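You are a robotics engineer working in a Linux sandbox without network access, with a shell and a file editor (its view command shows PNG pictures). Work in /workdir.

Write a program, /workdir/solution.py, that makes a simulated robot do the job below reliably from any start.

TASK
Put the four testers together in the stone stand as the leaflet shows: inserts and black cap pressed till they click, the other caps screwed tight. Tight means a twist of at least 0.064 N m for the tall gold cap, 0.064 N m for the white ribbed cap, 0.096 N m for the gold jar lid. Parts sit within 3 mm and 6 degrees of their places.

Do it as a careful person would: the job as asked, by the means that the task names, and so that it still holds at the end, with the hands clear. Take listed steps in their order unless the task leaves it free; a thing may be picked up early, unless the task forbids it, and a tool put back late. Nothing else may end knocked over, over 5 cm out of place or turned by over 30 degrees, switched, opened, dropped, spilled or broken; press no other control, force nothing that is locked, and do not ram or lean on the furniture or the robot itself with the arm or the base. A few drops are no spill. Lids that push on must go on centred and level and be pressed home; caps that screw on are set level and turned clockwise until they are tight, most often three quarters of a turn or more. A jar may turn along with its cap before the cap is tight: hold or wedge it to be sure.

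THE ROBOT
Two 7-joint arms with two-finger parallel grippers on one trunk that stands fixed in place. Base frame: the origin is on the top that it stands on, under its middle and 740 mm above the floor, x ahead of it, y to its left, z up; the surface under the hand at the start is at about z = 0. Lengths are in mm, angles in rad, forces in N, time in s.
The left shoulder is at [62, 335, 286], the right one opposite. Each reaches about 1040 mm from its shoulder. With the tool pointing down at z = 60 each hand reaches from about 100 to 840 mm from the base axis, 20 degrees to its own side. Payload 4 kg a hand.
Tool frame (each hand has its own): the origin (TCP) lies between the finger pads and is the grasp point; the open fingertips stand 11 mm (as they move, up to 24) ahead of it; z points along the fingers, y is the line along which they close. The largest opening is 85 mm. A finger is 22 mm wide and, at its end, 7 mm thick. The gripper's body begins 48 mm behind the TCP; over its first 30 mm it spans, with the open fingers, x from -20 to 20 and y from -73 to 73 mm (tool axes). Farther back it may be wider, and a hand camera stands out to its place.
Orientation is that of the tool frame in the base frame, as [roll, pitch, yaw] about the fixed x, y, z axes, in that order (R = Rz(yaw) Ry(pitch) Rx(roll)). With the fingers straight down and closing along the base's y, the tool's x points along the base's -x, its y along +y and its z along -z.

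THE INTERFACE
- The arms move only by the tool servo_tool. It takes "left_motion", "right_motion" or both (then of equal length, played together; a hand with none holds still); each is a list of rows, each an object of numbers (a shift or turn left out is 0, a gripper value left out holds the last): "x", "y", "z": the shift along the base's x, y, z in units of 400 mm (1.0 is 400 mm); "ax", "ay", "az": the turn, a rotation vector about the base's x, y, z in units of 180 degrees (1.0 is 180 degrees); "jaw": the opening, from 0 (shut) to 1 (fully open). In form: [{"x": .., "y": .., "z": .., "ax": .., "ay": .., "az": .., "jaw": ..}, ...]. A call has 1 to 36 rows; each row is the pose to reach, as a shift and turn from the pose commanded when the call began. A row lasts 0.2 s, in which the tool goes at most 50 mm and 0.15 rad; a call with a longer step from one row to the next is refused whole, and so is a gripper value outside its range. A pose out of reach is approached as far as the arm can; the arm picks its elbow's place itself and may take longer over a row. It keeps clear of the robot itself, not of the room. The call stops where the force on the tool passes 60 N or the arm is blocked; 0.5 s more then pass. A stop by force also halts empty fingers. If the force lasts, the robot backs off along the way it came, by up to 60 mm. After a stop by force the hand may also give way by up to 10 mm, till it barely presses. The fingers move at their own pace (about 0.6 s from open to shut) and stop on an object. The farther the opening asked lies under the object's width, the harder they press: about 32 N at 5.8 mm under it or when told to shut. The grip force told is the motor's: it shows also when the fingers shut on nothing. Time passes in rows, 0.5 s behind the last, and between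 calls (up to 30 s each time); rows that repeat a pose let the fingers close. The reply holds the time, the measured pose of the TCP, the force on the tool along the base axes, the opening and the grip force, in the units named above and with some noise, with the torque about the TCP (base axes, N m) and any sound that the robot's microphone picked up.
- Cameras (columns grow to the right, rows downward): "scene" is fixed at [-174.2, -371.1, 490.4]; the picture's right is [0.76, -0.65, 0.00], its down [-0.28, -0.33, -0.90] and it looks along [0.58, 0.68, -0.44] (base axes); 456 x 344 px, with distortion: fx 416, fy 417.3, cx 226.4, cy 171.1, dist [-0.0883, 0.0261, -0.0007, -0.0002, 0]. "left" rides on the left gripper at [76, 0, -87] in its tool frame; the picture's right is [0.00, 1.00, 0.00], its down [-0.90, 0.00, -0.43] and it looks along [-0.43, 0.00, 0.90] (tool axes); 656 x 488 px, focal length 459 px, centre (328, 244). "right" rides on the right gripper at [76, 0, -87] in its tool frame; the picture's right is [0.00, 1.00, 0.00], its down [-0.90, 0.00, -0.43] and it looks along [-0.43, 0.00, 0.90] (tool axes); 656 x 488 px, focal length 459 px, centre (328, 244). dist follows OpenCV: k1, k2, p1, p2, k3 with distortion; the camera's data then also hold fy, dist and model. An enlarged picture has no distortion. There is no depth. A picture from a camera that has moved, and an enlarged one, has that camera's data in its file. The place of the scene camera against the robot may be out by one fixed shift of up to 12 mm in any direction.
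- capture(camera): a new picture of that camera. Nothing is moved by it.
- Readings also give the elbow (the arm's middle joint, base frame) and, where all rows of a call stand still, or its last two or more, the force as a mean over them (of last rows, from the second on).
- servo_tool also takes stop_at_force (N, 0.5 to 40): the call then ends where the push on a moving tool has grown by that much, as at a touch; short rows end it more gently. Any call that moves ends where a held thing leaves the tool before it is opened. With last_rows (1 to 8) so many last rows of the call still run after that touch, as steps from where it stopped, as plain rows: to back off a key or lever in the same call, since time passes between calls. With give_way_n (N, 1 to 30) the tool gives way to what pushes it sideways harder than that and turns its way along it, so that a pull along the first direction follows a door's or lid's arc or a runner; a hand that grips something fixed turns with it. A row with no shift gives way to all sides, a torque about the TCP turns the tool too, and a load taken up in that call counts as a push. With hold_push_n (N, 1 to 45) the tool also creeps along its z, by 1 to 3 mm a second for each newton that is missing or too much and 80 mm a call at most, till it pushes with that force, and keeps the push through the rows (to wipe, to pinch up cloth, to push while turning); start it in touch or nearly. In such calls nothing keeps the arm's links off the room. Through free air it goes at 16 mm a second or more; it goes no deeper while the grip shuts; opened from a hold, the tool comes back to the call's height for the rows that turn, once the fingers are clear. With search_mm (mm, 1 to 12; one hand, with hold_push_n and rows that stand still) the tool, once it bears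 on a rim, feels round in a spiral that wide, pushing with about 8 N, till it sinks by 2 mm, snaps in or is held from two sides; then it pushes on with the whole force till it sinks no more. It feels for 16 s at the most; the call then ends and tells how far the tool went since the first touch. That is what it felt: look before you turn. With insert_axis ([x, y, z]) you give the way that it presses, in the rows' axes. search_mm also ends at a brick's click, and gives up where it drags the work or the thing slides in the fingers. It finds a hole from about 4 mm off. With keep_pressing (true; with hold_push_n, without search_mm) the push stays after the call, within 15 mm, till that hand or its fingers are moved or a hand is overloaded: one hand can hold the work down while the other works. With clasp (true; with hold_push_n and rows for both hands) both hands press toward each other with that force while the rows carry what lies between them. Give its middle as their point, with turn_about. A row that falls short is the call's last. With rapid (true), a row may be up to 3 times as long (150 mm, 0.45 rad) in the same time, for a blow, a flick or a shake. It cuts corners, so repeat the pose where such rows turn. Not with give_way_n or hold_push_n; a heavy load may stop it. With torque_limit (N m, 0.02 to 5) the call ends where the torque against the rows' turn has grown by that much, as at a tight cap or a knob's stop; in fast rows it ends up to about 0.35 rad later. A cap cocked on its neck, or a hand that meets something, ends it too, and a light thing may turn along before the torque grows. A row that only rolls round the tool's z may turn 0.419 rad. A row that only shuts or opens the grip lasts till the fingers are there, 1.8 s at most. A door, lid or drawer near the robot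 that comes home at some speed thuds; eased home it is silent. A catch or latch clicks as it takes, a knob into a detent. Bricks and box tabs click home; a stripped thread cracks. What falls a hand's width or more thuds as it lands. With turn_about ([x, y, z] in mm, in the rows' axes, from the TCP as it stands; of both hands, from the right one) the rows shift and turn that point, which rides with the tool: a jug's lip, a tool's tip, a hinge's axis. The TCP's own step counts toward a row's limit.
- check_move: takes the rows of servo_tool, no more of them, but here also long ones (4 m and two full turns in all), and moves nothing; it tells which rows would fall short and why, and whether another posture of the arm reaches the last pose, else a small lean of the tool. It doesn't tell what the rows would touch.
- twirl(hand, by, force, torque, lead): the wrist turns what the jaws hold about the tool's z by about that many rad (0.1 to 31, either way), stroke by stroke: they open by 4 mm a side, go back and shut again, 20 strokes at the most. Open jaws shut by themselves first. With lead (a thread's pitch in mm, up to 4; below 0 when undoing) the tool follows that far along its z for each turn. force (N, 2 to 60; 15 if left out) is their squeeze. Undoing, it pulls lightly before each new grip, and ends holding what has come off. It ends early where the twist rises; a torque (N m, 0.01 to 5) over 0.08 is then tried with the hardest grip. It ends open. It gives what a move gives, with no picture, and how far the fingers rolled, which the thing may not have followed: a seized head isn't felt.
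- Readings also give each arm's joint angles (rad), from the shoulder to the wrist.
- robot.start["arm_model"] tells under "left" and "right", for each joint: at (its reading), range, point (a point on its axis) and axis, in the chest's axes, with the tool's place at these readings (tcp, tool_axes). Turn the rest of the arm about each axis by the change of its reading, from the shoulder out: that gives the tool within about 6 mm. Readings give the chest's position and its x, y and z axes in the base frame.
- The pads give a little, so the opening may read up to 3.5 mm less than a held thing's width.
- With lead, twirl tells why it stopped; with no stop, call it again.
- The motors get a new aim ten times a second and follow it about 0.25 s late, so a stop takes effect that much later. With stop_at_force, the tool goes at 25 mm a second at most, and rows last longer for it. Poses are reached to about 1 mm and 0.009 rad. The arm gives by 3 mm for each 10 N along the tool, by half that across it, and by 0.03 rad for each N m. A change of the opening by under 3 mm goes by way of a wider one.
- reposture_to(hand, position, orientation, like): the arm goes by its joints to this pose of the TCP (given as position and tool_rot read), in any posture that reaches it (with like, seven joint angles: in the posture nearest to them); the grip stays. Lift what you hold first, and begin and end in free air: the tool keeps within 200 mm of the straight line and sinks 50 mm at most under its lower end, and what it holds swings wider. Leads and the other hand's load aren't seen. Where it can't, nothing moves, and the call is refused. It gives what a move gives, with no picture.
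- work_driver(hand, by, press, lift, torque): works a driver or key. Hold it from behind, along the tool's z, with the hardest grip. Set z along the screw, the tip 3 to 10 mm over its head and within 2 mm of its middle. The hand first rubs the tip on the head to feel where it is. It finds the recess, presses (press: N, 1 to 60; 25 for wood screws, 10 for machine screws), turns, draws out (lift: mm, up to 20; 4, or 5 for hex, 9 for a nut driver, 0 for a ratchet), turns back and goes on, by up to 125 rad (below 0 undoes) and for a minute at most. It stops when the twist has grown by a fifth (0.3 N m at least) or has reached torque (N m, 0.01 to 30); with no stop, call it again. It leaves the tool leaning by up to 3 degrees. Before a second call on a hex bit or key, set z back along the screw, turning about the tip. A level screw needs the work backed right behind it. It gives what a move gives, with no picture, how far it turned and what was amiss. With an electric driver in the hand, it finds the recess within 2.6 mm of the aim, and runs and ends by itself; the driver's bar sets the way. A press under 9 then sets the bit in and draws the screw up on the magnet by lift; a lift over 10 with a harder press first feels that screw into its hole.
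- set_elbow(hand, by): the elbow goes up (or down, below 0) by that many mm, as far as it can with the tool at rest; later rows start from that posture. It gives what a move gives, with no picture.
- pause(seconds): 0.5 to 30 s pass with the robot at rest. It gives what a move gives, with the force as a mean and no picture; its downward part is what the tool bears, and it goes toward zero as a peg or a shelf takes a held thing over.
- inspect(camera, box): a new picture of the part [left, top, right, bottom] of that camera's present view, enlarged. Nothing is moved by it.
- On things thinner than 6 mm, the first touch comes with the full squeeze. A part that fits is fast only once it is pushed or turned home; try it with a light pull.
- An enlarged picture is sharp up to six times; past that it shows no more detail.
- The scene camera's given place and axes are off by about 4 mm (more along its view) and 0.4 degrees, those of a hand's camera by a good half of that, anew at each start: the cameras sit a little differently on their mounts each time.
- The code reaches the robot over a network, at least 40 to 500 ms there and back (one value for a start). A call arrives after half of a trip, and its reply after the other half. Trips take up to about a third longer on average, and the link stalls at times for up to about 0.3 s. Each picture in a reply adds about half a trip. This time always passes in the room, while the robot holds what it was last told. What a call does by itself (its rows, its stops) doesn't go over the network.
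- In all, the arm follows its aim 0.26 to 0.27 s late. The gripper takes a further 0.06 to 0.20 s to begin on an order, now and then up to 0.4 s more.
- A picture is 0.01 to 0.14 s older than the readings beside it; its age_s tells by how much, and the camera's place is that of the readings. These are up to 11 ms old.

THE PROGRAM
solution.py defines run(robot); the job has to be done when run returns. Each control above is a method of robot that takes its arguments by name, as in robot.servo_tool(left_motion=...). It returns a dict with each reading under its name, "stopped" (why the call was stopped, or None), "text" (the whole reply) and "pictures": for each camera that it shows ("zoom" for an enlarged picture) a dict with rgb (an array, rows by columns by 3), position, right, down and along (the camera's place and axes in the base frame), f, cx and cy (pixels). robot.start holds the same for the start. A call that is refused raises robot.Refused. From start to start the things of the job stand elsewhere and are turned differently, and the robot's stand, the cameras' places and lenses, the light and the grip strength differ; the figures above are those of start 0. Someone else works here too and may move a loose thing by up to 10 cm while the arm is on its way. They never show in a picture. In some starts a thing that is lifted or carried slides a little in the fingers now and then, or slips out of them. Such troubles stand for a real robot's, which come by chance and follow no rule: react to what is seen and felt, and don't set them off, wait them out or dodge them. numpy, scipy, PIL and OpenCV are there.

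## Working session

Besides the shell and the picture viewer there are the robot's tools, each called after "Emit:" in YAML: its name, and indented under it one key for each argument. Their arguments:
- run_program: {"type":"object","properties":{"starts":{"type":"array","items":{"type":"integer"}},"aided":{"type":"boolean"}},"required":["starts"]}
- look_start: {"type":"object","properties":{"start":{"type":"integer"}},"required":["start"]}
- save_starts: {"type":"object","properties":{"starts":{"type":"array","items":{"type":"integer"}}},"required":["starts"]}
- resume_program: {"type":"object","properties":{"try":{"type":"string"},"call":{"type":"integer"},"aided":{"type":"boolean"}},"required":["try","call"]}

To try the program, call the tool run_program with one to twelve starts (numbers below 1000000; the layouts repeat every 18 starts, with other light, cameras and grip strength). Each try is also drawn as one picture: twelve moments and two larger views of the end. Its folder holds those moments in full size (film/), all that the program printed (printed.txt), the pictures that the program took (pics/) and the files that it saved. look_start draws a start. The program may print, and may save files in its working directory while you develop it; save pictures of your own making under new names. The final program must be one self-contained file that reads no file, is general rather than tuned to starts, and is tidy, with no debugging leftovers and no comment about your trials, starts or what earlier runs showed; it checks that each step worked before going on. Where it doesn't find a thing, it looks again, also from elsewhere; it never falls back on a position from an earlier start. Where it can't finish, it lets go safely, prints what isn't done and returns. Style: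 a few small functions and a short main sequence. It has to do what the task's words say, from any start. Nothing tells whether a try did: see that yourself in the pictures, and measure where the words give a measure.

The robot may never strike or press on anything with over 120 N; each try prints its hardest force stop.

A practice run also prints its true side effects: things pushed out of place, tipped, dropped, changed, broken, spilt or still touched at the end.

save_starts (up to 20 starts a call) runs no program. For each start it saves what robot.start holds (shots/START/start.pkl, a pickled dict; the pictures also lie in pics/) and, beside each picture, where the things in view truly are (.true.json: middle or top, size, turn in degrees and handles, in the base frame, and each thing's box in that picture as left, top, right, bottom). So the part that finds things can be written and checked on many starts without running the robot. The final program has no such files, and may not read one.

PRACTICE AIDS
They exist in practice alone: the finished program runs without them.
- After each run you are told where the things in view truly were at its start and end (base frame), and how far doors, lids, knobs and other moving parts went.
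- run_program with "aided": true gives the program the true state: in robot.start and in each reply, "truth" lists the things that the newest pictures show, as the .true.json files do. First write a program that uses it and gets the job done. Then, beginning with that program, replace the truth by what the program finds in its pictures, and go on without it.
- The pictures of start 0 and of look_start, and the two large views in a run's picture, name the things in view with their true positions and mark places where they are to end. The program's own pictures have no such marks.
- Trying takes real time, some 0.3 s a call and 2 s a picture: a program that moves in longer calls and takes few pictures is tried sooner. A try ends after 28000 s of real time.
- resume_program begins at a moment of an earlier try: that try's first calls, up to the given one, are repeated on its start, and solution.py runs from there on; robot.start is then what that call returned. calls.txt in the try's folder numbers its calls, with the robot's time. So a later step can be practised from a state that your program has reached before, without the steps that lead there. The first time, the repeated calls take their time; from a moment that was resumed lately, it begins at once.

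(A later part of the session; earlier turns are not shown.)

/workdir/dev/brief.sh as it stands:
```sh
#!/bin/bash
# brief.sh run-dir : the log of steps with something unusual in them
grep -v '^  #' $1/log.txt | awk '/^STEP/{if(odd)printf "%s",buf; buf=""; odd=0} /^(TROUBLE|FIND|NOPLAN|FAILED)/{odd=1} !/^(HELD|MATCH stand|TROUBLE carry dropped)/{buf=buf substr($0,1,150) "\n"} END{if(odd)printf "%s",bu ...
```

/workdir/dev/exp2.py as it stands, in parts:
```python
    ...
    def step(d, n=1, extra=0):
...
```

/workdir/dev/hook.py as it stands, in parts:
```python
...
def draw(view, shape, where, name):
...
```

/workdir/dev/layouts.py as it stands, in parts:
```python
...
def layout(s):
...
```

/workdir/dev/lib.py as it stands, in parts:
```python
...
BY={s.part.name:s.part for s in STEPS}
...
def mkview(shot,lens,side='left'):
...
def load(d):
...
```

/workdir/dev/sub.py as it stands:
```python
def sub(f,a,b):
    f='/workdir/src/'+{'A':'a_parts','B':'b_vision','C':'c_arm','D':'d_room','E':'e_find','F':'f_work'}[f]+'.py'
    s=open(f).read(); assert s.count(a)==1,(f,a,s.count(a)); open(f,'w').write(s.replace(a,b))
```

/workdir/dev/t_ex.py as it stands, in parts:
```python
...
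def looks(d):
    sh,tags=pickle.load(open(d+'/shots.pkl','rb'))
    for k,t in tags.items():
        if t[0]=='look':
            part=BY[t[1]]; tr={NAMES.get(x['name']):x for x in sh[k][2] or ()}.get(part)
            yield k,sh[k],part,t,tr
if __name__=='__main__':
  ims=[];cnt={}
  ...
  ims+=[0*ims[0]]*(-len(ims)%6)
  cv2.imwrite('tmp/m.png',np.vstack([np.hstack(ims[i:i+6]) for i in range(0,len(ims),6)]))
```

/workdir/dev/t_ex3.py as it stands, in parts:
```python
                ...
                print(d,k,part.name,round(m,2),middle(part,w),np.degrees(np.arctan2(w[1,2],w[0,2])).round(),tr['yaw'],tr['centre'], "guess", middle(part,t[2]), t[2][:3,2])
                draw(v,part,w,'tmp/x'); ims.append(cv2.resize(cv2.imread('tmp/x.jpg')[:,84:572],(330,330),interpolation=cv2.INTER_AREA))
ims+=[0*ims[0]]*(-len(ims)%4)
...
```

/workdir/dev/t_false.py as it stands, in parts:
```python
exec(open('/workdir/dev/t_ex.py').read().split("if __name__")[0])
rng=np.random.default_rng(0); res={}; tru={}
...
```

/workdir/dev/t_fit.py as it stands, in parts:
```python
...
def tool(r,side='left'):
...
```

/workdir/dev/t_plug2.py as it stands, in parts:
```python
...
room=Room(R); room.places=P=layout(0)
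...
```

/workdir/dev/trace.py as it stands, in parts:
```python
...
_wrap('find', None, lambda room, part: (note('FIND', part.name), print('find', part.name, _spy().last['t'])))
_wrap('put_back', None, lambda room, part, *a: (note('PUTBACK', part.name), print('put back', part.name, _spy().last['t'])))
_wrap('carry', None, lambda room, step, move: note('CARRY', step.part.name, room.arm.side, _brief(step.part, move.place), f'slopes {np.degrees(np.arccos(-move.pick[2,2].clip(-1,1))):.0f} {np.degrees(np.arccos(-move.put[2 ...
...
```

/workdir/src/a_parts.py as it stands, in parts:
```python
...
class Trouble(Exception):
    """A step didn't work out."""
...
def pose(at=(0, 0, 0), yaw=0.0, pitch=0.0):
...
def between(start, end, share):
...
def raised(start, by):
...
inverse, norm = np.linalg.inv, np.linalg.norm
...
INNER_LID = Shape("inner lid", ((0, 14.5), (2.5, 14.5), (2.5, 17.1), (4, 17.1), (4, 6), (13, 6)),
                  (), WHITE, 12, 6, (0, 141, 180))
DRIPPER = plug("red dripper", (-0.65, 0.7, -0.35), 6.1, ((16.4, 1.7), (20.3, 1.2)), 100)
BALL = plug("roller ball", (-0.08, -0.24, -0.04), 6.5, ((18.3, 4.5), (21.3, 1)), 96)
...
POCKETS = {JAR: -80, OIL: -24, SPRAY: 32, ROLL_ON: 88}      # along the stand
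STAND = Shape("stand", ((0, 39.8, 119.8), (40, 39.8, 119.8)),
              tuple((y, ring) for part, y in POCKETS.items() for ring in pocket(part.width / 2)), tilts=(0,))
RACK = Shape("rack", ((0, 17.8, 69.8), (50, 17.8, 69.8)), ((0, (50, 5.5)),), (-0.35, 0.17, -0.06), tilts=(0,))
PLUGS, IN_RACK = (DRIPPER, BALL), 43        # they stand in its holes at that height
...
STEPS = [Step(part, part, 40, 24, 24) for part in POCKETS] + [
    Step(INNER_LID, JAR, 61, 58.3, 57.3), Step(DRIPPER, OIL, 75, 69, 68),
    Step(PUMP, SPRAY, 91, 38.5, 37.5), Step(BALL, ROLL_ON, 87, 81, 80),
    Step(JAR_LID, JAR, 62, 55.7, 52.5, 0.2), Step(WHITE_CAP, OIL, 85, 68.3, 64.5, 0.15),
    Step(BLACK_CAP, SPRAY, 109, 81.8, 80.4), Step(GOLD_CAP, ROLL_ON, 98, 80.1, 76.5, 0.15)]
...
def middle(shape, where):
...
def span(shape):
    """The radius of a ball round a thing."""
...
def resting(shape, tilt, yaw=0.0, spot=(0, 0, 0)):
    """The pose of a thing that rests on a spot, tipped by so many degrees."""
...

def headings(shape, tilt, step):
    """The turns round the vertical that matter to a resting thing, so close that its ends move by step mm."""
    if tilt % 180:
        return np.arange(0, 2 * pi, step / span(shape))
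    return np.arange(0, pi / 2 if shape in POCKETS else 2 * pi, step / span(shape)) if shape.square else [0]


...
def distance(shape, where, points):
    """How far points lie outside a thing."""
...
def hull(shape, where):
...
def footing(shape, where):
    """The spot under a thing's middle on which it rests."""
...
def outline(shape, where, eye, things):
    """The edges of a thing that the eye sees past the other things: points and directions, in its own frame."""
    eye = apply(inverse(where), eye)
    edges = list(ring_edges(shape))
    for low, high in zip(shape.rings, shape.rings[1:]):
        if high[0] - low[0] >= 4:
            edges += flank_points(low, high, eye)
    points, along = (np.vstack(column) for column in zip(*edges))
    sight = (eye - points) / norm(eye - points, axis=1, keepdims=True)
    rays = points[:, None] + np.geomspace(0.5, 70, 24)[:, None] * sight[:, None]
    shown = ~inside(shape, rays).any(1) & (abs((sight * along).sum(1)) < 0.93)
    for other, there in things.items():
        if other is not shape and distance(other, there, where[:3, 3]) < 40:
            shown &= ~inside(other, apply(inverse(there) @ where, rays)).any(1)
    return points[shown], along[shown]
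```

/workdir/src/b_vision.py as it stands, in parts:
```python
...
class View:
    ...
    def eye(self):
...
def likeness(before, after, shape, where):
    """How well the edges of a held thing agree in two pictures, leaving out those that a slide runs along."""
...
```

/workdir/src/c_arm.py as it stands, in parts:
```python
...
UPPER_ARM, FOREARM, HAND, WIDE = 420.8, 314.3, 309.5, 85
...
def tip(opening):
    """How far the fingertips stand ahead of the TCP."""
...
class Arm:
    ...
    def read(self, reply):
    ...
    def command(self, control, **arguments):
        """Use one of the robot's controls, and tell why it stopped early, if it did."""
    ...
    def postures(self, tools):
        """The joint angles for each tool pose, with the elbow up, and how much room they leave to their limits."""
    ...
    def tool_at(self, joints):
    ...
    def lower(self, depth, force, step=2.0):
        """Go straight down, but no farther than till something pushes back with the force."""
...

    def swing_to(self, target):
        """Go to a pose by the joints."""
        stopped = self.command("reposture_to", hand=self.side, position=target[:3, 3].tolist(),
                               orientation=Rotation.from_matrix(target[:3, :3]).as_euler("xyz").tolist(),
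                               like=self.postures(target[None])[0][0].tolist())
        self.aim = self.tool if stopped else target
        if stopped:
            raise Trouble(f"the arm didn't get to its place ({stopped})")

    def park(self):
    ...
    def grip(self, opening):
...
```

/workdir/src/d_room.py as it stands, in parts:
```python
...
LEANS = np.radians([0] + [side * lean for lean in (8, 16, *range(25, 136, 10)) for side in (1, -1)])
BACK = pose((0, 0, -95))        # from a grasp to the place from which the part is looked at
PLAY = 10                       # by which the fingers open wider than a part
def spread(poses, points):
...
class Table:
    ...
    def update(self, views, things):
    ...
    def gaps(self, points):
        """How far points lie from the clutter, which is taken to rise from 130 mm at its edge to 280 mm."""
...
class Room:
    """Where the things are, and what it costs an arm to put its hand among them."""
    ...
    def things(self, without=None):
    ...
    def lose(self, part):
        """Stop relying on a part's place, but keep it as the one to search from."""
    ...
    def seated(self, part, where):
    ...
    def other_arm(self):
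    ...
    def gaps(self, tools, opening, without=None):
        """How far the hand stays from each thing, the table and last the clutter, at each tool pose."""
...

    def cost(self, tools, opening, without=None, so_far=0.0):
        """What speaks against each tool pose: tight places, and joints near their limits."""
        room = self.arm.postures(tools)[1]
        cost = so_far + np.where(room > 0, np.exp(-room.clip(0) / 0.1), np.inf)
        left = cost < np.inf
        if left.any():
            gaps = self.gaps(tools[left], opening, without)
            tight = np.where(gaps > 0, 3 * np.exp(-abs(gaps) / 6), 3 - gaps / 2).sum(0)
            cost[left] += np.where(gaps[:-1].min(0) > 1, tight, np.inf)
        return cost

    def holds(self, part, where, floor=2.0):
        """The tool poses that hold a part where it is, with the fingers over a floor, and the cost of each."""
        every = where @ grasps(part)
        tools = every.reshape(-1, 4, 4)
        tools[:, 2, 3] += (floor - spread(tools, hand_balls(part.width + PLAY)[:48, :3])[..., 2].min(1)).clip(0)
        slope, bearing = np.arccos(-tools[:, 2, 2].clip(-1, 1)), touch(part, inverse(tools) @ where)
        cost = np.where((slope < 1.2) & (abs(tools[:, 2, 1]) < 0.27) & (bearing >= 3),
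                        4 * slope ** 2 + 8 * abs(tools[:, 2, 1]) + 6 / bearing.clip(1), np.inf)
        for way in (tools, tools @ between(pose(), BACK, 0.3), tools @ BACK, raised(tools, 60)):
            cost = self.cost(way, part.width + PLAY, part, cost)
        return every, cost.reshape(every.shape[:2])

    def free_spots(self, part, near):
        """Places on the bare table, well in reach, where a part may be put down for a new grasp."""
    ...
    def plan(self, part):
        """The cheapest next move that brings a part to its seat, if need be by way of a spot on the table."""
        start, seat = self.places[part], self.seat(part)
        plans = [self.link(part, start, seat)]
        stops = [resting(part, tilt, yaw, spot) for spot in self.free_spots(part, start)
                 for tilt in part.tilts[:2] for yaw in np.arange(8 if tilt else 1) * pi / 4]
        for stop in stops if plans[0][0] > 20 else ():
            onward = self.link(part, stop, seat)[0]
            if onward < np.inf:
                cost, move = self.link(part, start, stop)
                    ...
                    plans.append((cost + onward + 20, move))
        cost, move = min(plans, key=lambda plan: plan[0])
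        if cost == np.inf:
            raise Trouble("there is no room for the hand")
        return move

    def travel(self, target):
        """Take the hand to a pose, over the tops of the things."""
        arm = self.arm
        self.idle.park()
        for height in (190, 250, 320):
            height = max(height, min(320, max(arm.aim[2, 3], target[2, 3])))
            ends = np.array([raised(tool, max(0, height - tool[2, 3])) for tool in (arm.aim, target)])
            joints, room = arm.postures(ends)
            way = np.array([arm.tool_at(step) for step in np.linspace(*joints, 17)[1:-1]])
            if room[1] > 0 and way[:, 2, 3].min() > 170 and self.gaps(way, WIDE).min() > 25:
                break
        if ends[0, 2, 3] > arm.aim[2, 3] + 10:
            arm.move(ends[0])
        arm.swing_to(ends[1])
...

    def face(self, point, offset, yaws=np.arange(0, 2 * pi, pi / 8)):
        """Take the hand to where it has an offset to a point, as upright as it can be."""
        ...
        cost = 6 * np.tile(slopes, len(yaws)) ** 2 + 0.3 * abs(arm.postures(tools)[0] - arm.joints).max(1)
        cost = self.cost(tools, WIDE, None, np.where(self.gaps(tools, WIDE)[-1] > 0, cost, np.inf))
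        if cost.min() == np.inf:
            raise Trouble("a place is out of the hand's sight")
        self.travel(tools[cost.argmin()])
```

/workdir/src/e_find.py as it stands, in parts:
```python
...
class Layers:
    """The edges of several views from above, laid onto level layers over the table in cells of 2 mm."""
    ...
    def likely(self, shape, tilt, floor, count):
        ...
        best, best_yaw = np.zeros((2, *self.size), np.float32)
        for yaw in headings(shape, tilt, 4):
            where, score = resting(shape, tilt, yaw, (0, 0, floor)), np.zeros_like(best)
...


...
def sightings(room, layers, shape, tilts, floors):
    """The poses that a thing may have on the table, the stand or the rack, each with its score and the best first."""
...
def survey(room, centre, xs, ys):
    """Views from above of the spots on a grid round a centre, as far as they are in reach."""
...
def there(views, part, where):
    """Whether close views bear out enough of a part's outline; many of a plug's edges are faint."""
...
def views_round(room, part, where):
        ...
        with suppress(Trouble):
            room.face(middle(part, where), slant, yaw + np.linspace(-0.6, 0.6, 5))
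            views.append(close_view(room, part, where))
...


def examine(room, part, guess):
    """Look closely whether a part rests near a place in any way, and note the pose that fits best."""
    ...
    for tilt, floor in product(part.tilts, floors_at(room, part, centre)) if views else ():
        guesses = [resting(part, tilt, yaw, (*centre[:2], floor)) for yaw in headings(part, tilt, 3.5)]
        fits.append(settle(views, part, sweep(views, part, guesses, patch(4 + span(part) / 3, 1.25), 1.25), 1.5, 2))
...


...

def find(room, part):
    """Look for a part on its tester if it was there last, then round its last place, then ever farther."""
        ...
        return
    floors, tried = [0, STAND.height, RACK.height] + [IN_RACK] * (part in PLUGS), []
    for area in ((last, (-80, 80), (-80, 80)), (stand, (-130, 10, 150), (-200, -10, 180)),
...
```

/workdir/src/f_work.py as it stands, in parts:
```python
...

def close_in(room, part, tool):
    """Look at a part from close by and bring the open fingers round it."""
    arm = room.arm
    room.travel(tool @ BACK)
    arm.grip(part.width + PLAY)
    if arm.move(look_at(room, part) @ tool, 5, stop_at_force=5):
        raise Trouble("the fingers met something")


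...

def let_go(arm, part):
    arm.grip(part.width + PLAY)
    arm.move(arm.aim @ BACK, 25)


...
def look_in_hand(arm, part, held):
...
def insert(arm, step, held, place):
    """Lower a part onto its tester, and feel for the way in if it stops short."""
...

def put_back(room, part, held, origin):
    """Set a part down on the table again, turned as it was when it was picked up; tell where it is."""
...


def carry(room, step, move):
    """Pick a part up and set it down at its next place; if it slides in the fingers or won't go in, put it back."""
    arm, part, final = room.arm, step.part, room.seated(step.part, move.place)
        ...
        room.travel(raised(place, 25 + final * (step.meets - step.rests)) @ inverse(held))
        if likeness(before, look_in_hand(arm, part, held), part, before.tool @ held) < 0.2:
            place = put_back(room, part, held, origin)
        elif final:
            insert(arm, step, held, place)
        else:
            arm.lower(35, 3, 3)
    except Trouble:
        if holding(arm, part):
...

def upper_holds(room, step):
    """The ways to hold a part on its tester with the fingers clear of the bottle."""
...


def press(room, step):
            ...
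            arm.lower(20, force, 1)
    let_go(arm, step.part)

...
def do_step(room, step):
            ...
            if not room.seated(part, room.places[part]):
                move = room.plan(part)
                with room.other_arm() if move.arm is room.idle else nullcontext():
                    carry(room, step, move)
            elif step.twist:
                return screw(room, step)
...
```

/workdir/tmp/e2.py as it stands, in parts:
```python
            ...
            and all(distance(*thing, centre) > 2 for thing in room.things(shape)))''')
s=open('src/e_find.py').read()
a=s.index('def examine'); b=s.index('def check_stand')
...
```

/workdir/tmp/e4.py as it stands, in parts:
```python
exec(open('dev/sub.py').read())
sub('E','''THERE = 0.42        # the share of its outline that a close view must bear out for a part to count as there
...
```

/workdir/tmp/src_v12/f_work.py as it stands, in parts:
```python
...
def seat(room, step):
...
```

```bash
cd /workdir; for s in 48 50; do echo "=== $s"; dev/brief.sh runs/017_start$s | cut -c1-140 | grep -v "^SIGHT" | head -64; done; echo; dev/brief.sh runs/017_start49 | cut -c1-140 | head -24
```

```text
=== 48
STEP red dripper 172.2
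CARRY red dripper left [276.  105.9  79.2] tilt=0 slopes 0 0
MATCH red dripper 0.81 [400.8 116.9  53.1] tilt=0 ([401.0, 117.0, 53.0], -90.0, 0, [43.0, 63.0])
DROP red dripper [397.62  74.98 204.58]
FIND red dripper
MATCH red dripper 0.16 [405.2  75.6   7.1] tilt=100 ([400.0, 77.0, 7.0], 109.0, 100, [-2.0, 16.0])
EXAMINE red dripper [400.5  76.9  10.1] tilt=0 False
TROUBLE find it's nowhere to be seen
FAILED red dripper it's nowhere to be seen
STEP roller ball 305.0
CARRY roller ball left [275.9 217.9  91.6] tilt=0 slopes 0 0
MATCH roller ball 0.77 [400.6 212.9  53.6] tilt=0 ([401.0, 213.0, 54.0], -90.0, 0, [43.0, 64.0])
DROP roller ball [348.41 253.91 161.18]
FIND roller ball
MATCH roller ball 0.20 [588.9 -32.4   7.1] tilt=96 ([370.0, 291.0, 7.0], -37.0, 96, [-4.0, 18.0])
EXAMINE roller ball [596.2 -29.2  10.7] tilt=180 False
MATCH roller ball 0.14 [563.1 343.5   7.1] tilt=96 ([370.0, 291.0, 7.0], -37.0, 96, [-4.0, 18.0])
EXAMINE roller ball [559.1 349.6   7.1] tilt=96 False
MATCH roller ball 0.52 [370.3 290.8   7.1] tilt=96 ([370.0, 291.0, 7.0], -37.0, 96, [-4.0, 18.0])
EXAMINE roller ball [367.9 291.4   7.1] tilt=96 True
CARRY roller ball left [470.  360.    7.1] tilt=96 slopes 1 1
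MATCH roller ball 0.67 [370.2 291.    7.1] tilt=96 ([370.0, 291.0, 7.0], -37.0, 96, [-4.0, 18.0])
LIKE 0.47
MATCH roller ball 0.67 [468.9 360.    7.1] tilt=96 ([469.0, 360.0, 7.0], 5.0, 95, [-4.0, 18.0])
CARRY roller ball left [275.9 217.9  91.6] tilt=0 slopes 51 45
MATCH roller ball 0.69 [469.4 360.4   7.1] tilt=96 ([469.0, 360.0, 7.0], 5.0, 95, [-4.0, 18.0])
PUTBACK roller ball
TROUBLE carry reposture_to was refused: it found no way there; nothing moved
FIND roller ball
MATCH roller ball 0.53 [469.4 359.8   7.1] tilt=96 ([469.0, 360.0, 7.0], 5.0, 95, [-4.0, 18.0])
EXAMINE roller ball [469.1 358.7  10.6] tilt=0 True
CARRY roller ball left [275.9 217.9  91.6] tilt=0 slopes 51 45
MATCH roller ball 0.70 [469.7 360.2   7.1] tilt=96 ([469.0, 360.0, 7.0], 5.0, 95, [-4.0, 18.0])
PUTBACK roller ball
TROUBLE carry reposture_to was refused: it found no way there; nothing moved
FIND roller ball
MATCH roller ball 0.47 [469.2 362.3   7.1] tilt=96 ([470.0, 362.0, 7.0], 5.0, 95, [-4.0, 18.0])
EXAMINE roller ball [469.4 359.8  10.7] tilt=180 True
CARRY roller ball left [275.9 217.9  91.6] tilt=0 slopes 51 45
MATCH roller ball 0.70 [469.6 362.4   7.1] tilt=96 ([470.0, 362.0, 7.0], 5.0, 95, [-4.0, 18.0])
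PUTBACK roller ball
TROUBLE carry reposture_to was refused: it found no way there; nothing moved
FIND roller ball
MATCH roller ball 0.58 [469.2 362.5   7.1] tilt=96 ([470.0, 363.0, 7.0], 5.0, 95, [-4.0, 18.0])
EXAMINE roller ball [469.5 360.8  10.6] tilt=180 True
CARRY roller ball left [275.9 217.9  91.6] tilt=0 slopes 51 45
MATCH roller ball 0.71 [470.  362.6   7.1] tilt=96 ([470.0, 363.0, 7.0], 5.0, 95, [-4.0, 18.0])
PUTBACK roller ball
TROUBLE carry reposture_to was refused: it found no way there; nothing moved
FAILED roller ball reposture_to was refused: it found no way there; nothing moved
=== 50
STEP red dripper 208.0
CARRY red dripper left [275.6 156.3  79.1] tilt=0 slopes 0 0
MATCH red dripper 0.79 [400.8 167.5  53.1] tilt=0 ([401.0, 167.0, 53.0], -90.0, 0, [43.0, 63.0])
DROP red dripper [456.29 108.97 210.14]
FIND red dripper
MATCH red dripper 0.67 [521.  118.9  10.2] tilt=180 ([521.0, 119.0, 10.0], -102.0, 180, [0.0, 20.0])
EXAMINE red dripper [521.7 119.1  10.2] tilt=180 True
CARRY red dripper left [350.  -40.    7.1] tilt=100 slopes 55 25
MATCH red dripper 0.77 [521.  118.8  10.2] tilt=180 ([521.0, 119.0, 10.0], -102.0, 180, [0.0, 20.0])
PUTBACK red dripper
TROUBLE carry reposture_to was refused: it found no way there; nothing moved
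FIND red dripper
MATCH red dripper 0.70 [521.4 119.2  10.2] tilt=180 ([522.0, 119.0, 10.0], -101.0, 180, [0.0, 20.0])
EXAMINE red dripper [520.8 120.7  10.2] tilt=180 True
CARRY red dripper left [350.  -40.    7.1] tilt=100 slopes 55 25
MATCH red dripper 0.77 [521.6 118.5  10.2] tilt=180 ([522.0, 119.0, 10.0], -101.0, 180, [0.0, 20.0])
PUTBACK red dripper
TROUBLE carry reposture_to was refused: it found no way there; nothing moved
FIND red dripper
MATCH red dripper 0.68 [522.3 119.6  10.2] tilt=180 ([522.0, 120.0, 10.0], -101.0, 180, [0.0, 20.0])
EXAMINE red dripper [522.  120.4  10.2] tilt=180 True
CARRY red dripper left [350.  -40.    7.1] tilt=100 slopes 55 25
MATCH red dripper 0.78 [521.7 119.6  10.1] tilt=180 ([522.0, 120.0, 10.0], -101.0, 180, [0.0, 20.0])
PUTBACK red dripper
TROUBLE carry reposture_to was refused: it found no way there; nothing moved
FIND red dripper
MATCH red dripper 0.70 [522.4 118.3  10.2] tilt=180 ([522.0, 118.0, 10.0], -101.0, 180, [0.0, 20.0])
EXAMINE red dripper [523.2 118.9  10.1] tilt=180 True
CARRY red dripper left [350.  -40.    7.1] tilt=100 slopes 55 25
MATCH red dripper 0.78 [521.9 118.   10.2] tilt=180 ([522.0, 118.0, 10.0], -101.0, 180, [0.0, 20.0])
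PUTBACK red dripper
TROUBLE carry reposture_to was refused: it found no way there; nothing moved
FAILED red dripper reposture_to was refused: it found no way there; nothing moved
STEP roller ball 627.2
CARRY roller ball left [275.3 268.3  91.6] tilt=0 slopes 0 0
MATCH roller ball 0.81 [400.7 262.9  53.7] tilt=0 ([401.0, 263.0, 54.0], -90.0, 0, [43.0, 64.0])
DROP roller ball [361.04 239.95 153.45]
FIND roller ball
MATCH roller ball 0.48 [332.4 256.6   7.1] tilt=96 ([333.0, 257.0, 7.0], -104.0, 96, [-4.0, 18.0])
EXAMINE roller ball [333.7 256.8  10.6] tilt=0 True
CARRY roller ball left [350.  -40.    7.1] tilt=96 slopes 11 11
MATCH roller ball 0.73 [332.4 256.5   7.1] tilt=96 ([333.0, 257.0, 7.0], -104.0, 96, [-4.0, 18.0])
LIKE 0.39
MATCH roller ball 0.66 [350.2 -40.    7.1] tilt=96 ([350.0, -40.0, 7.0], -42.0, 97, [-4.0, 18.0])
CARRY roller ball left [275.3 268.3  91.6] tilt=0 slopes 51 45
MATCH roller ball 0.69 [350.3 -40.1   7.1] tilt=96 ([350.0, -40.0, 7.0], -42.0, 97, [-4.0, 18.0])
PUTBACK roller ball
TROUBLE carry reposture_to was refused: it found no way there; nothing moved
FIND roller ball
MATCH roller ball 0.65 [349.2 -40.2   7.1] tilt=96 ([350.0, -40.0, 7.0], -42.0, 96, [-4.0, 18.0])
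EXAMINE roller ball [349.  -39.7  10.6] tilt=180 True
CARRY roller ball left [275.3 268.3  91.6] tilt=0 slopes 51 45
MATCH roller ball 0.69 [349.8 -39.8   7.1] tilt=96 ([350.0, -40.0, 7.0], -42.0, 96, [-4.0, 18.0])
PUTBACK roller ball
TROUBLE carry reposture_to was refused: it found no way there; nothing moved
FIND roller ball
MATCH roller ball 0.11 [277.4 288.3  47.1] tilt=96 ([353.0, -44.0, 7.0], -43.0, 96, [-2.0, 16.0])
EXAMINE roller ball [276.9 289.8  50.7] tilt=180 False
MATCH roller ball 0.11 [285.2 311.4   7.1] tilt=96 ([353.0, -44.0, 7.0], -43.0, 96, [-2.0, 16.0])
EXAMINE roller ball [279.9 317.   10.7] tilt=180 False
MATCH roller ball 0.11 [ 397.2 -197.9    7.1] tilt=96 ([353.0, -44.0, 7.0], -43.0, 96, [-2.0, 16.0])
EXAMINE roller ball [ 392.  -204.2    7.1] tilt=96 False
EXAMINE roller ball [ 501.2 -291.6    7.1] tilt=96 False
MATCH roller ball 0.58 [353.1 -44.3   7.1] tilt=96 ([353.0, -44.0, 7.0], -43.0, 96, [-2.0, 16.0])

STEP red dripper 190.3
CARRY red dripper left [275.7 206.2  79.1] tilt=0 slopes 0 0
MATCH red dripper 0.88 [401.2 217.   53.1] tilt=0 ([401.0, 217.0, 53.0], -90.0, 0, [43.0, 63.0])
DROP red dripper [333.72 235.6  179.45]
FIND red dripper
SIGHT red dripper 0.27 [345.8 230.   10.1] tilt=0 | 0.22 [340.9 230.8  10.1] tilt=180
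MATCH red dripper 0.55 [342.1 230.    7.1] tilt=100 ([342.0, 230.0, 7.0], -97.0, 100, [-3.0, 17.0])
EXAMINE red dripper [345.8 230.   10.1] tilt=0 True
CARRY red dripper left [210.   20.    7.1] tilt=100 slopes 15 15
MATCH red dripper 0.73 [342.2 230.    7.1] tilt=100 ([342.0, 230.0, 7.0], -97.0, 100, [-3.0, 17.0])
LIKE 0.04
PUTBACK red dripper
MATCH red dripper 0.77 [341.9 229.4   7.1] tilt=100 ([342.0, 230.0, 7.0], -97.0, 98, [-3.0, 17.0])
CARRY red dripper left [210.   20.    7.1] tilt=100 slopes 15 15
MATCH red dripper 0.71 [342.  229.5   7.1] tilt=100 ([342.0, 230.0, 7.0], -97.0, 98, [-3.0, 17.0])
LIKE 0.03
PUTBACK red dripper
MATCH red dripper 0.76 [341.9 229.3   7.1] tilt=100 ([342.0, 230.0, 7.0], -97.0, 98, [-3.0, 17.0])
CARRY red dripper left [210.   20.    7.1] tilt=100 slopes 15 15
MATCH red dripper 0.73 [341.8 229.6   7.1] tilt=100 ([342.0, 230.0, 7.0], -97.0, 98, [-3.0, 17.0])
TROUBLE carry the hand was stopped: stopped in row 7 (left hand): the held thing left the tool; the commanded pose is now the measured one
FIND red dripper
SIGHT red dripper 0.24 [371.4 217.   10.2] tilt=0 | -0.04 [374.  210.7  10.1] tilt=180
MATCH red dripper 0.43 [372.4 217.2   7.1] tilt=100 ([373.0, 217.0, 7.0], -131.0, 98, [-3.0, 17.0])
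```

```bash
cd /workdir; grep -c REFUSED runs/01[1-7]_start*/log.txt | grep -v ":0"; grep -B3 -m1 REFUSED runs/017_start48/log.txt | cut -c1-150; cat > dev/t_one.py <<'E'
exec(open('/workdir/dev/t_ex.py').read().split("if __name__")[0])
d,name,lo,hi=sys.argv[1],sys.argv[2],int(sys.argv[3]),int(sys.argv[4]); ims=[]
sh,tags=pickle.load(open(d+'/shots.pkl','rb'))
for k,t in tags.items():
    if t[0] in('look','hand') and name in t[1] and lo<=k<=hi:
        v=mkview(sh[k],t[3],t[4]); v.things={ {**BY,'stand':STAND,'rack':RACK}[n]:w for n,w in t[5].items()}
        draw(v,BY[t[1]],t[2] if t[0]=='look' else v.tool@t[2],'tmp/x'); im=cv2.resize(cv2.imread('tmp/x.jpg')[:,84:572],(300,300),interpolation=cv2.INTER_AREA)
        cv2.putText(im,f'{k} {t[0]}',(3,14),0,.5,(255,255,255),1); ims.append(im)
ims=ims[:15]; ims+=[0*ims[0]]*(-len(ims)%5)
cv2.imwrite(sys.argv[5] if len(sys.argv)>5 else 'tmp/m.png',np.vstack([np.hstack(ims[i:i+5]) for i in range(0,len(ims),5)]))
E
export OMP_NUM_THREADS=1; python dev/t_one.py runs/017_start48 dripper 0 999 tmp/m1.png; python dev/t_one.py runs/017_start49 dripper 110 205 tmp/m2.png; python -c "
import cv2,numpy as np
cv2.imwrite('tmp/m.png',np.vstack([cv2.imread('tmp/m1.png'),cv2.imread('tmp/m2.png')]))"
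```

```text
runs/015_start46/log.txt:2
runs/016_start48/log.txt:7
runs/016_start50/log.txt:3
runs/017_start48/log.txt:4
runs/017_start50/log.txt:7
HELD roller ball [469.2 360.4   7.1] tilt=96 ([469.0, 360.0, 7.0], 5.0, 95, [-4.0, 18.0])
  #244 l servo_ 7 t=494.1 p=[469.4, 345.7, 86.2] F=[0.1, -0.1, 0.3] Tz=-0.02 yaw=1.571 w=12.8 g=35.5   
  #245 l servo_ 3 t=495.3 p=[470.3, 345.1, 189.7] F=[0.1, -0.3, -0.3] Tz=-0.02 yaw=1.569 w=12.8 g=35.9   
  #246 reposture_to REFUSED it found no way there; nothing moved
```

View /workdir/tmp/m.png

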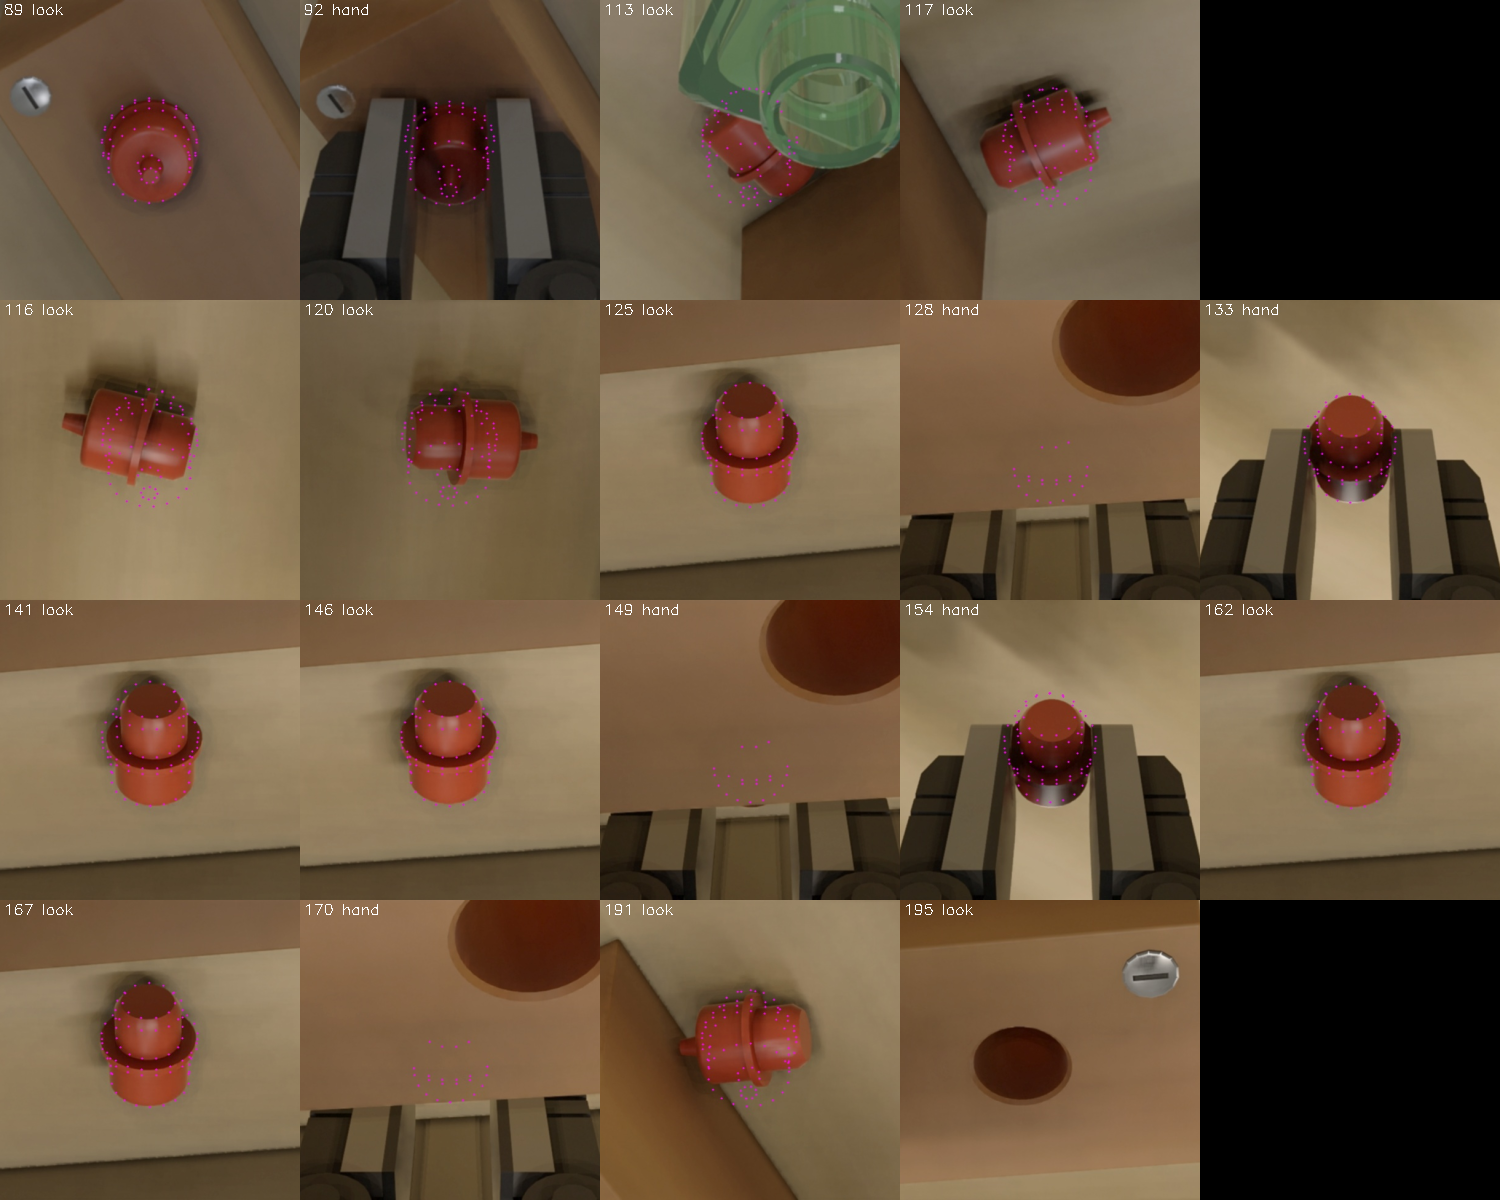

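```bash
cd /workdir; cp -r src tmp/src_v13; cat > tmp/e5.py <<'E'
exec(open('dev/sub.py').read())
# headings without a step
sub('A','''def headings(shape, tilt, step):
    """The turns round the vertical that matter to a resting thing, so close that its ends move by step mm."""
    if tilt % 180:
        return np.arange(0, 2 * pi, step / span(shape))
    return np.arange(0, pi / 2 if shape in POCKETS else 2 * pi, step / span(shape)) if shape.square else [0]
''','''def headings(shape, tilt):
    """The turns round the vertical in which a resting thing looks different."""
    every = np.arange(0, 2 * pi, min(0.14, 4 / span(shape)))
    if tilt % 180 or shape in (STAND, RACK):
        return every
    return every[every < pi / 2] if shape.square else [0]
''')
sub('E','headings(shape, tilt, 4)','headings(shape, tilt)')
sub('E','headings(part, tilt, 3.5)','headings(part, tilt)')
sub('A','np.geomspace(0.5, 70, 24)','np.geomspace(0.5, 110, 30)')
sub('A','where[:3, 3]) < 40:','where[:3, 3]) < 60:')
# swings in pieces
sub('C','''    def swing_to(self, target):
        """Go to a pose by the joints."""
        stopped = self.command("reposture_to", hand=self.side, position=target[:3, 3].tolist(),
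                               orientation=Rotation.from_matrix(target[:3, :3]).as_euler("xyz").tolist(),
                               like=self.postures(target[None])[0][0].tolist())
        self.aim = self.tool if stopped else target
        if stopped:
            raise Trouble(f"the arm didn't get to its place ({stopped})")
''','''    def route(self, start, end, count):
        """Some poses between two others, evenly spaced by the joints and raised where the hand would sink."""
        tools = map(self.tool_at, np.linspace(*self.postures(np.array([start, end]))[0], count + 2)[1:-1])
        heights = np.linspace(start[2, 3], end[2, 3], count + 2)[1:-1]
        return [raised(tool, max(0, height - tool[2, 3])) for tool, height in zip(tools, heights)]

    def swing_to(self, target):
        """Go to a pose by the joints, a wide swing in several pieces."""
        sweeps = abs(self.postures(target[None])[0][0] - self.joints)
        for tool in self.route(self.aim, target, int(sweeps[:6].max() / 0.8)) + [target]:
            stopped = self.command("reposture_to", hand=self.side, position=tool[:3, 3].tolist(),
                                   orientation=Rotation.from_matrix(tool[:3, :3]).as_euler("xyz").tolist(),
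                                   like=self.postures(tool[None])[0][0].tolist())
            self.aim = self.tool if stopped else tool
            if stopped:
                raise Trouble(f"the arm didn't get to its place ({stopped})")
''')
sub('D','''            joints, room = arm.postures(ends)
            way = np.array([arm.tool_at(step) for step in np.linspace(*joints, 17)[1:-1]])
            if room[1] > 0 and way[:, 2, 3].min() > 170 and self.gaps(way, WIDE).min() > 25:
''','''            way = np.array(arm.route(*ends, 15))
            if arm.postures(ends)[1][1] > 0 and self.gaps(raised(way, -20), WIDE).min() > 15:
''')
# line of sight
sub('D','''    def cost(self, tools, opening, without=None, so_far=0.0):''','''    def hidden(self, tools, point, without=None):
        """Whether something stands between the camera and a point, at each tool pose."""
        sight = np.linspace(point, (tools @ self.arm.lens)[:, :3, 3], 24)[2:14]
        return np.any([distance(*thing, sight) < 4 for thing in self.things(without)], axis=(0, 1))

    def cost(self, tools, opening, without=None, so_far=0.0):''')
sub('D','''        for way in (tools, tools @ between(pose(), BACK, 0.3), tools @ BACK, raised(tools, 60)):
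            cost = self.cost(way, part.width + PLAY, part, cost)
        return every, cost.reshape(every.shape[:2])
''','''        return every, self.reach_cost(part, where, tools, part.width + PLAY, cost).reshape(every.shape[:2])
''')
sub('D','''    def holds(self, part, where, floor=2.0):''','''    def reach_cost(self, part, where, tools, opening, cost):
        """The cost of looking at a part, going to each tool pose round it, and going up from there."""
        for way in (tools, tools @ between(pose(), BACK, 0.3), tools @ BACK, raised(tools, 60)):
            cost = self.cost(way, opening, part, cost)
        left = cost < np.inf
        for way in (tools, tools @ BACK):
            cost[left] += 3 * self.hidden(way[left], middle(part, where), part)
        return cost

    def holds(self, part, where, floor=2.0):''')
sub('D','''        cost, move = min(plans, key=lambda plan: plan[0])
        if cost == np.inf:
            raise Trouble("there is no room for the hand")
        return move
''','''        cost, move = min(plans, key=lambda plan: plan[0])
        return move if cost < np.inf else None

    def pinch(self, part, opening):
        """A tool pose that takes a part anyhow, and how to tip the part then: an upturned inner lid is righted."""
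        where = self.places[part]
        upturned = part is INNER_LID and where[2, 2] < 0
        ways = product(np.arange(0, 2 * pi, pi / 12), [-1.15] if upturned else LEANS[:9], (-7, 0, 7))
        tools = np.array([raised(pose(footing(part, where), yaw, pi - lean), 2 + (11 + abs(shift)) * abs(np.sin(lean)))
                          @ pose((shift, 0, -tip(part.width))) for yaw, lean, shift in ways])
        tipped = tools @ pose(pitch=-1.9 * upturned) @ inverse(tools) @ where
        x, _, z = spread(inverse(tools), [middle(part, where)])[:, 0].T
        cost = np.where((abs(x) < 8) & (z < tip(part.width) - 2), abs(x) / 3 - 20 * tipped[:, 2, 2], np.inf)
        cost = self.reach_cost(part, where, tools, opening, cost)
        if cost.min() == np.inf:
            raise Trouble("there is no room for the hand")
        return tools[cost.argmin()], tipped[cost.argmin()]
''')
sub('D','''        cost = self.cost(tools, WIDE, None, np.where(self.gaps(tools, WIDE)[-1] > 0, cost, np.inf))
''','''        cost = self.cost(tools, WIDE, None, np.where(self.gaps(tools, WIDE)[-1] > 0, cost, np.inf))
        cost += 6 * self.hidden(tools, point)
''')
sub('F','''def close_in(room, part, tool):
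    """Look at a part from close by and bring the open fingers round it."""
    arm = room.arm
    room.travel(tool @ BACK)
    arm.grip(part.width + PLAY)
''','''def close_in(room, part, tool, opening=None):
    """Look at a part from close by and bring the open fingers round it."""
    arm = room.arm
    room.travel(tool @ BACK)
    arm.grip(opening or part.width + PLAY)
''')
sub('F','''def let_go(arm, part):
    arm.grip(part.width + PLAY)
''','''def let_go(arm):
    arm.grip(arm.opening + PLAY)
''')
sub('F','''    let_go(arm, part)
    look_at''','''    let_go(arm)
    look_at''')
sub('F','let_go(arm, step.part)','let_go(arm)')
s=open('src/f_work.py').read()
a=s.index('def put_back'); b=s.index('def carry')
s=s[:a]+'''def set_aside(room, part, held, origin):
    """Set a held part down on a free spot, tipped as in a given pose, or else in that pose; tell where it is."""
    arm, standing = room.arm, pose(-footing(part, origin)) @ origin
    places = np.array([origin] + [pose(spot, yaw) @ standing for spot in room.free_spots(part, origin)
                                  for yaw in np.arange(8) * pi / 4])
    cost = room.cost(places @ inverse(held), part.width + PLAY, None, 50 * np.eye(len(places))[0])
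    arm.move(raised(arm.aim, 60), 10)
    room.travel(raised(places[cost.argmin()], 20) @ inverse(held))
    arm.lower(35, 4, 3)
    return places[cost.argmin()]


def fetch_out(room, part):
    """Where no proper grasp fits, pinch a part anyhow and set it down in the clear."""
    opening = min(WIDE, 2 * span(part) + 6)
    tool, tipped = room.pinch(part, opening)
    close_in(room, part, tool, opening)
    room.arm.grip(0)
    if room.arm.opening < 4:
        raise Trouble("the fingers didn't get hold of it")
    room.lose(part)
    room.lost[part] = set_aside(room, part, inverse(room.arm.tool) @ room.lost[part], tipped)
    let_go(room.arm)


'''+s[b:]
s=s.replace('put_back(','set_aside(').replace("if it slides in the fingers or won't go in, put it back.","if it slides in the fingers or won't go in, set it aside.")
open('src/f_work.py','w').write(s)
sub('F','''        if likeness(before, look_in_hand(arm, part, held), part, before.tool @ held) < 0.2:
            place = set_aside(room, part, held, origin)
        elif final:
            insert(arm, step, held, place)
        else:
            arm.lower(35, 3, 3)
''','''        if not final:
            arm.lower(35, 3, 3)
        elif likeness(before, look_in_hand(arm, part, held), part, before.tool @ held) < 0.2:
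            place = set_aside(room, part, held, origin)
        else:
            insert(arm, step, held, place)
''')
sub('F','''                move = room.plan(part)
                with room.other_arm() if move.arm is room.idle else nullcontext():
                    carry(room, step, move)
''','''                bring(room, step)
''')
sub('F','''def upper_holds(room, step):''','''def bring(room, step):
    """Make the next move that brings a part towards its seat."""
    move = room.plan(step.part)
    if move is None:
        return fetch_out(room, step.part)
    with room.other_arm() if move.arm is room.idle else nullcontext():
        carry(room, step, move)


def upper_holds(room, step):''')
s=open('src/e_find.py').read()
a=s.index('    floors, tried = [0')
s=s[:a]+'''    for count, area in ((3, (last, (-80, 80), (-80, 80))), (5, (stand, (-130, 10, 150), (-200, -10, 180))),
                        (8, (stand, (-170, 20, 210), (-400, -230, -60, 110, 280)))):
        for guess in suspects(room, part, survey(room, *area))[:count]:
            examine(room, part, guess)
            if part in room.places:
                return
    raise Trouble("it's nowhere to be seen")
'''
s=s.replace('''def find(room, part):''','''def suspects(room, part, views):
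    """Poses apart from each other in which the views may show a part, with those on once bare table put forward."""
    room.table.update(views, room.things())
    floors, guesses = [0, STAND.height, RACK.height] + [IN_RACK] * (part in PLUGS), []
    found = [(score + 0.2 * (room.table.gaps(middle(part, where)[None])[0] > 3), where)
             for score, _, where in sightings(room, Layers(views), part, part.tilts, floors)]
    for score, where in sorted(found, key=lambda sighting: -sighting[0]):
        if score > 0.3 and all(norm((middle(part, where) - middle(part, other))[:2]) > 10 for other in guesses):
            guesses.append(where)
    return guesses


def find(room, part):''')
open('src/e_find.py','w').write(s)
E
python tmp/e5.py; python dev/names.py; sed -i "s/_wrap('put_back'/_wrap('fetch_out', None, lambda room, part: (note('FETCH', part.name), print('fetch', part.name)))\n_wrap('set_aside'/" dev/trace.py; sed -i 's/TROUBLE|FIND/TROUBLE|FETCH|FIND/' dev/brief.sh; cat dev/t_plug2.py | head -30; cat dev/layouts.py | head -20
```

```text
unused {'run'}
1249 lines
exec(open('/workdir/dev/lib.py').read()); exec(open('dev/layouts.py').read())
class R: start=pickle.load(open('shots/0/start.pkl','rb'))
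room=Room(R); room.places=P=layout(0)
for p in list(P):
    if p not in (STAND,RACK): del P[p]
P[OIL]=room.seat(OIL)
o=np.argsort(LEANS); print('        ',' '.join(f'{np.degrees(l):4.0f}' for l in LEANS[o]))
def row(n,w): 
    c=room.holds(DRIPPER,w)[1].min(1); print(f'{n:8s}',' '.join(f'{x:4.0f}' if x<np.inf else '   .' for x in c[o]))
for yaw in range(0,360,45): row(str(yaw),resting(DRIPPER,98,np.radians(yaw),(370,0,0)))
row('up',resting(DRIPPER,0,0,(370,0,0))); row('down',resting(DRIPPER,180,0,(370,0,0))); row('seat',room.seat(DRIPPER))
import json,pickle
NAMES={'square cream jar':JAR,'square oil bottle':OIL,'square spray bottle':SPRAY,'square roll-on bottle':ROLL_ON,'inner lid':INNER_LID,'red dripper':DRIPPER,'roller ball':BALL,'spray pump':PUMP,'gold jar lid':JAR_LID,'white ribbed cap':WHITE_CAP,'black spray cap':BLACK_CAP,'tall gold cap':GOLD_CAP}
def true_pose(t):
    sh=NAMES[t['name']]; x,y,z=t['centre']; yaw=np.radians(t['yaw'])
    if t['tilt']>60: return pose((x,y,sh.width/2 if sh is PUMP else z),yaw-pi/2,pi/2)@pose((0,0,-sh.height/2))
    return pose((x,y,t['foot_top_z'][0]),yaw)
def layout(s):
    th={}
    for k in (s%18,s%18+18):
      for c in ('scene','left','right'):
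        try: L=json.load(open(f'/workdir/shots/{k}/pics/000_{c}.true.json'))['things']
        except OSError: continue
        for t in L: th[t['name']]=t
    P={NAMES[n]:true_pose(t) for n,t in th.items() if n in NAMES}
    st={**{k:(276,130) for k in(1,5,6,10,12,15,16)},**{k:(276,180) for k in(4,7,14)},**{k:(276,230) for k in(0,8,9,11,13,17)},2:(276,530),3:(226,480)}[s%18]
    P[STAND]=pose((*st,0)); P[RACK]=pose((st[0]+125,st[1]+35,0))
    P.setdefault(DRIPPER,P[RACK]@pose((0,-48,43))); P.setdefault(BALL,P[RACK]@pose((0,48,43)))
    return P
```

```bash
cd /workdir; cat > tmp/e6.py <<'E'
exec(open('dev/sub.py').read())
sub('D','''    def face(self, point, offset, yaws=np.arange(0, 2 * pi, pi / 8)):''','''    def face(self, point, offset, yaws=np.arange(0, 2 * pi, pi / 8), in_sight=False):''')
sub('D','cost += 6 * self.hidden(tools, point)','cost += 6 * in_sight * self.hidden(tools, point)')
sub('E','slant, yaw + np.linspace(-0.6, 0.6, 5))','slant, yaw + np.linspace(-0.9, 0.9, 7), in_sight=True)')
E
python tmp/e6.py; cat > dev/t_plan.py <<'E'
exec(open('/workdir/dev/lib.py').read()); exec(open('dev/layouts.py').read())
class R: start=pickle.load(open('shots/0/start.pkl','rb'))
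sl=lambda t: round(np.degrees(np.arccos(-t[2,2].clip(-1,1))))
rng=np.random.default_rng(0)
worst=[]
def check(arm,a,b):
    e=np.array([raised(t,max(0,190-t[2,3])) for t in (a,b)]); J=arm.postures(e)[0]
    P=[e[0]]+arm.route(e[0],e[1],int(abs(J[1]-J[0])[:6].max()/.8))+[e[1]]
    for p,q in zip(P,P[1:]):
        j,room=arm.postures(np.array([p,q])); W=np.array([arm.tool_at(x)[:3,3] for x in np.linspace(*j,11)])
        worst.append((min(p[2,3],q[2,3])-W[:,2].min(), norm(W-np.linspace(p[:3,3],q[:3,3],11),axis=1).max(), room.min(), len(P)))
for s in range(18):
    room=Room(R); room.places=layout(s); out=[]
    for st in STEPS:
        if st.part not in room.places: out.append('?'); room.places[st.part]=room.seat(st.part); continue
        for _ in range(4):
            m=room.plan(st.part)
            if m is None: out.append('NONE'); break
            check(m.arm,m.pick,m.put)
            room.places[st.part]=m.place; out.append(f"{'R' if m.arm is room.idle else ''}{sl(m.pick)}/{sl(m.put)}")
            if room.seated(st.part,m.place): break
            out[-1]+='>'
    print(s,' '.join(out))
w=np.array(worst); print('sink',np.sort(w[:,0])[-4:],'stray',np.sort(w[:,1])[-4:],'room',np.sort(w[:,2])[:4],np.bincount(w[:,3].astype(int)))
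worst.clear(); res=[]
for i in range(60):
    s=i%18; room=Room(R); room.places=layout(s); part=[DRIPPER,BALL,INNER_LID][i%3]
    for st in STEPS[:[x.part for x in STEPS].index(part)]: room.places[st.part]=room.seat(st.part)
    while True:
        w=resting(part,part.tilts[1 if part in PLUGS else rng.integers(1,3)],rng.uniform(0,7),room.places[RACK][:3,3]+rng.normal(0,1,3)*(50,70,0))
        if all(distance(*t,hull(part,w)).min()>.3 for t in room.things(part)) and w[0,3]<520: break
    room.places[part]=w; near=min(distance(*t,middle(part,w)[None])[0] for t in room.things(part))
    m=room.plan(part); r='plan'
    if m is None:
        try: t,tp=room.pinch(part,min(WIDE,2*span(part)+6)); r=f'pinch{sl(t)}:{np.degrees(np.arccos(tp[2,2])):.0f}'
        except Trouble: r='NONE'
    else: check(m.arm,m.pick,m.put)
    res.append(f'{part.name[:5]} {np.degrees(np.arccos(w[2,2])):.0f} d{near:.0f} {r}')
print(' | '.join(sorted(res)))
w=np.array(worst); print('sink',np.sort(w[:,0])[-4:],'stray',np.sort(w[:,1])[-4:],'room',np.sort(w[:,2])[:4],np.bincount(w[:,3].astype(int)))
E
export OMP_NUM_THREADS=1; time python dev/t_plan.py
```

```text
Still running in the background as job /tmp/bash_jobs.1000/86f32fbf485d (pid 4827).
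```

```bash
cat /tmp/bash_jobs.1000/86f32fbf485d/stdout /tmp/bash_jobs.1000/86f32fbf485d/stderr; top -bn1 | head -12; which py-spy
```

```text
top - 22:53:13 up  7:04,  0 users,  load average: 1.11, 0.94, 0.57
Tasks: 76 total, 2 running, 74 sleep, 0 d-sleep, 0 stopped, 0 zombie
%Cpu(s): 52.4 us,  2.4 sy,  0.0 ni, 45.2 id,  0.0 wa,  0.0 hi,  0.0 si,  0.0 st 
MiB Mem :   3987.3 total,   3541.0 free,    409.9 used,    260.5 buff/cache     
MiB Swap:      0.0 total,      0.0 free,      0.0 used.   3577.3 avail Mem 

  PID USER      PR  NI    VIRT    RES    SHR S  %CPU  %MEM     TIME+ COMMAND
 4832 agent     20   0  424900 108380  51856 R  97.4   2.7  10:27.90 python3.13
  440 root      20   0   42132  26124   5536 S   4.9   0.6   5:52.17 python3.13
    1 root      10 -10   67640  13196   9816 S   0.0   0.3   2:25.96 process_a+
    2 root      20   0       0      0      0 S   0.0   0.0   0:00.00 kthreadd
    3 root      20   0       0      0      0 S   0.0   0.0   0:00.00 pool_work+which: no py-spy in (/usr/local/sbin:/usr/local/bin:/usr/sbin:/usr/bin:/sbin:/bin)
```

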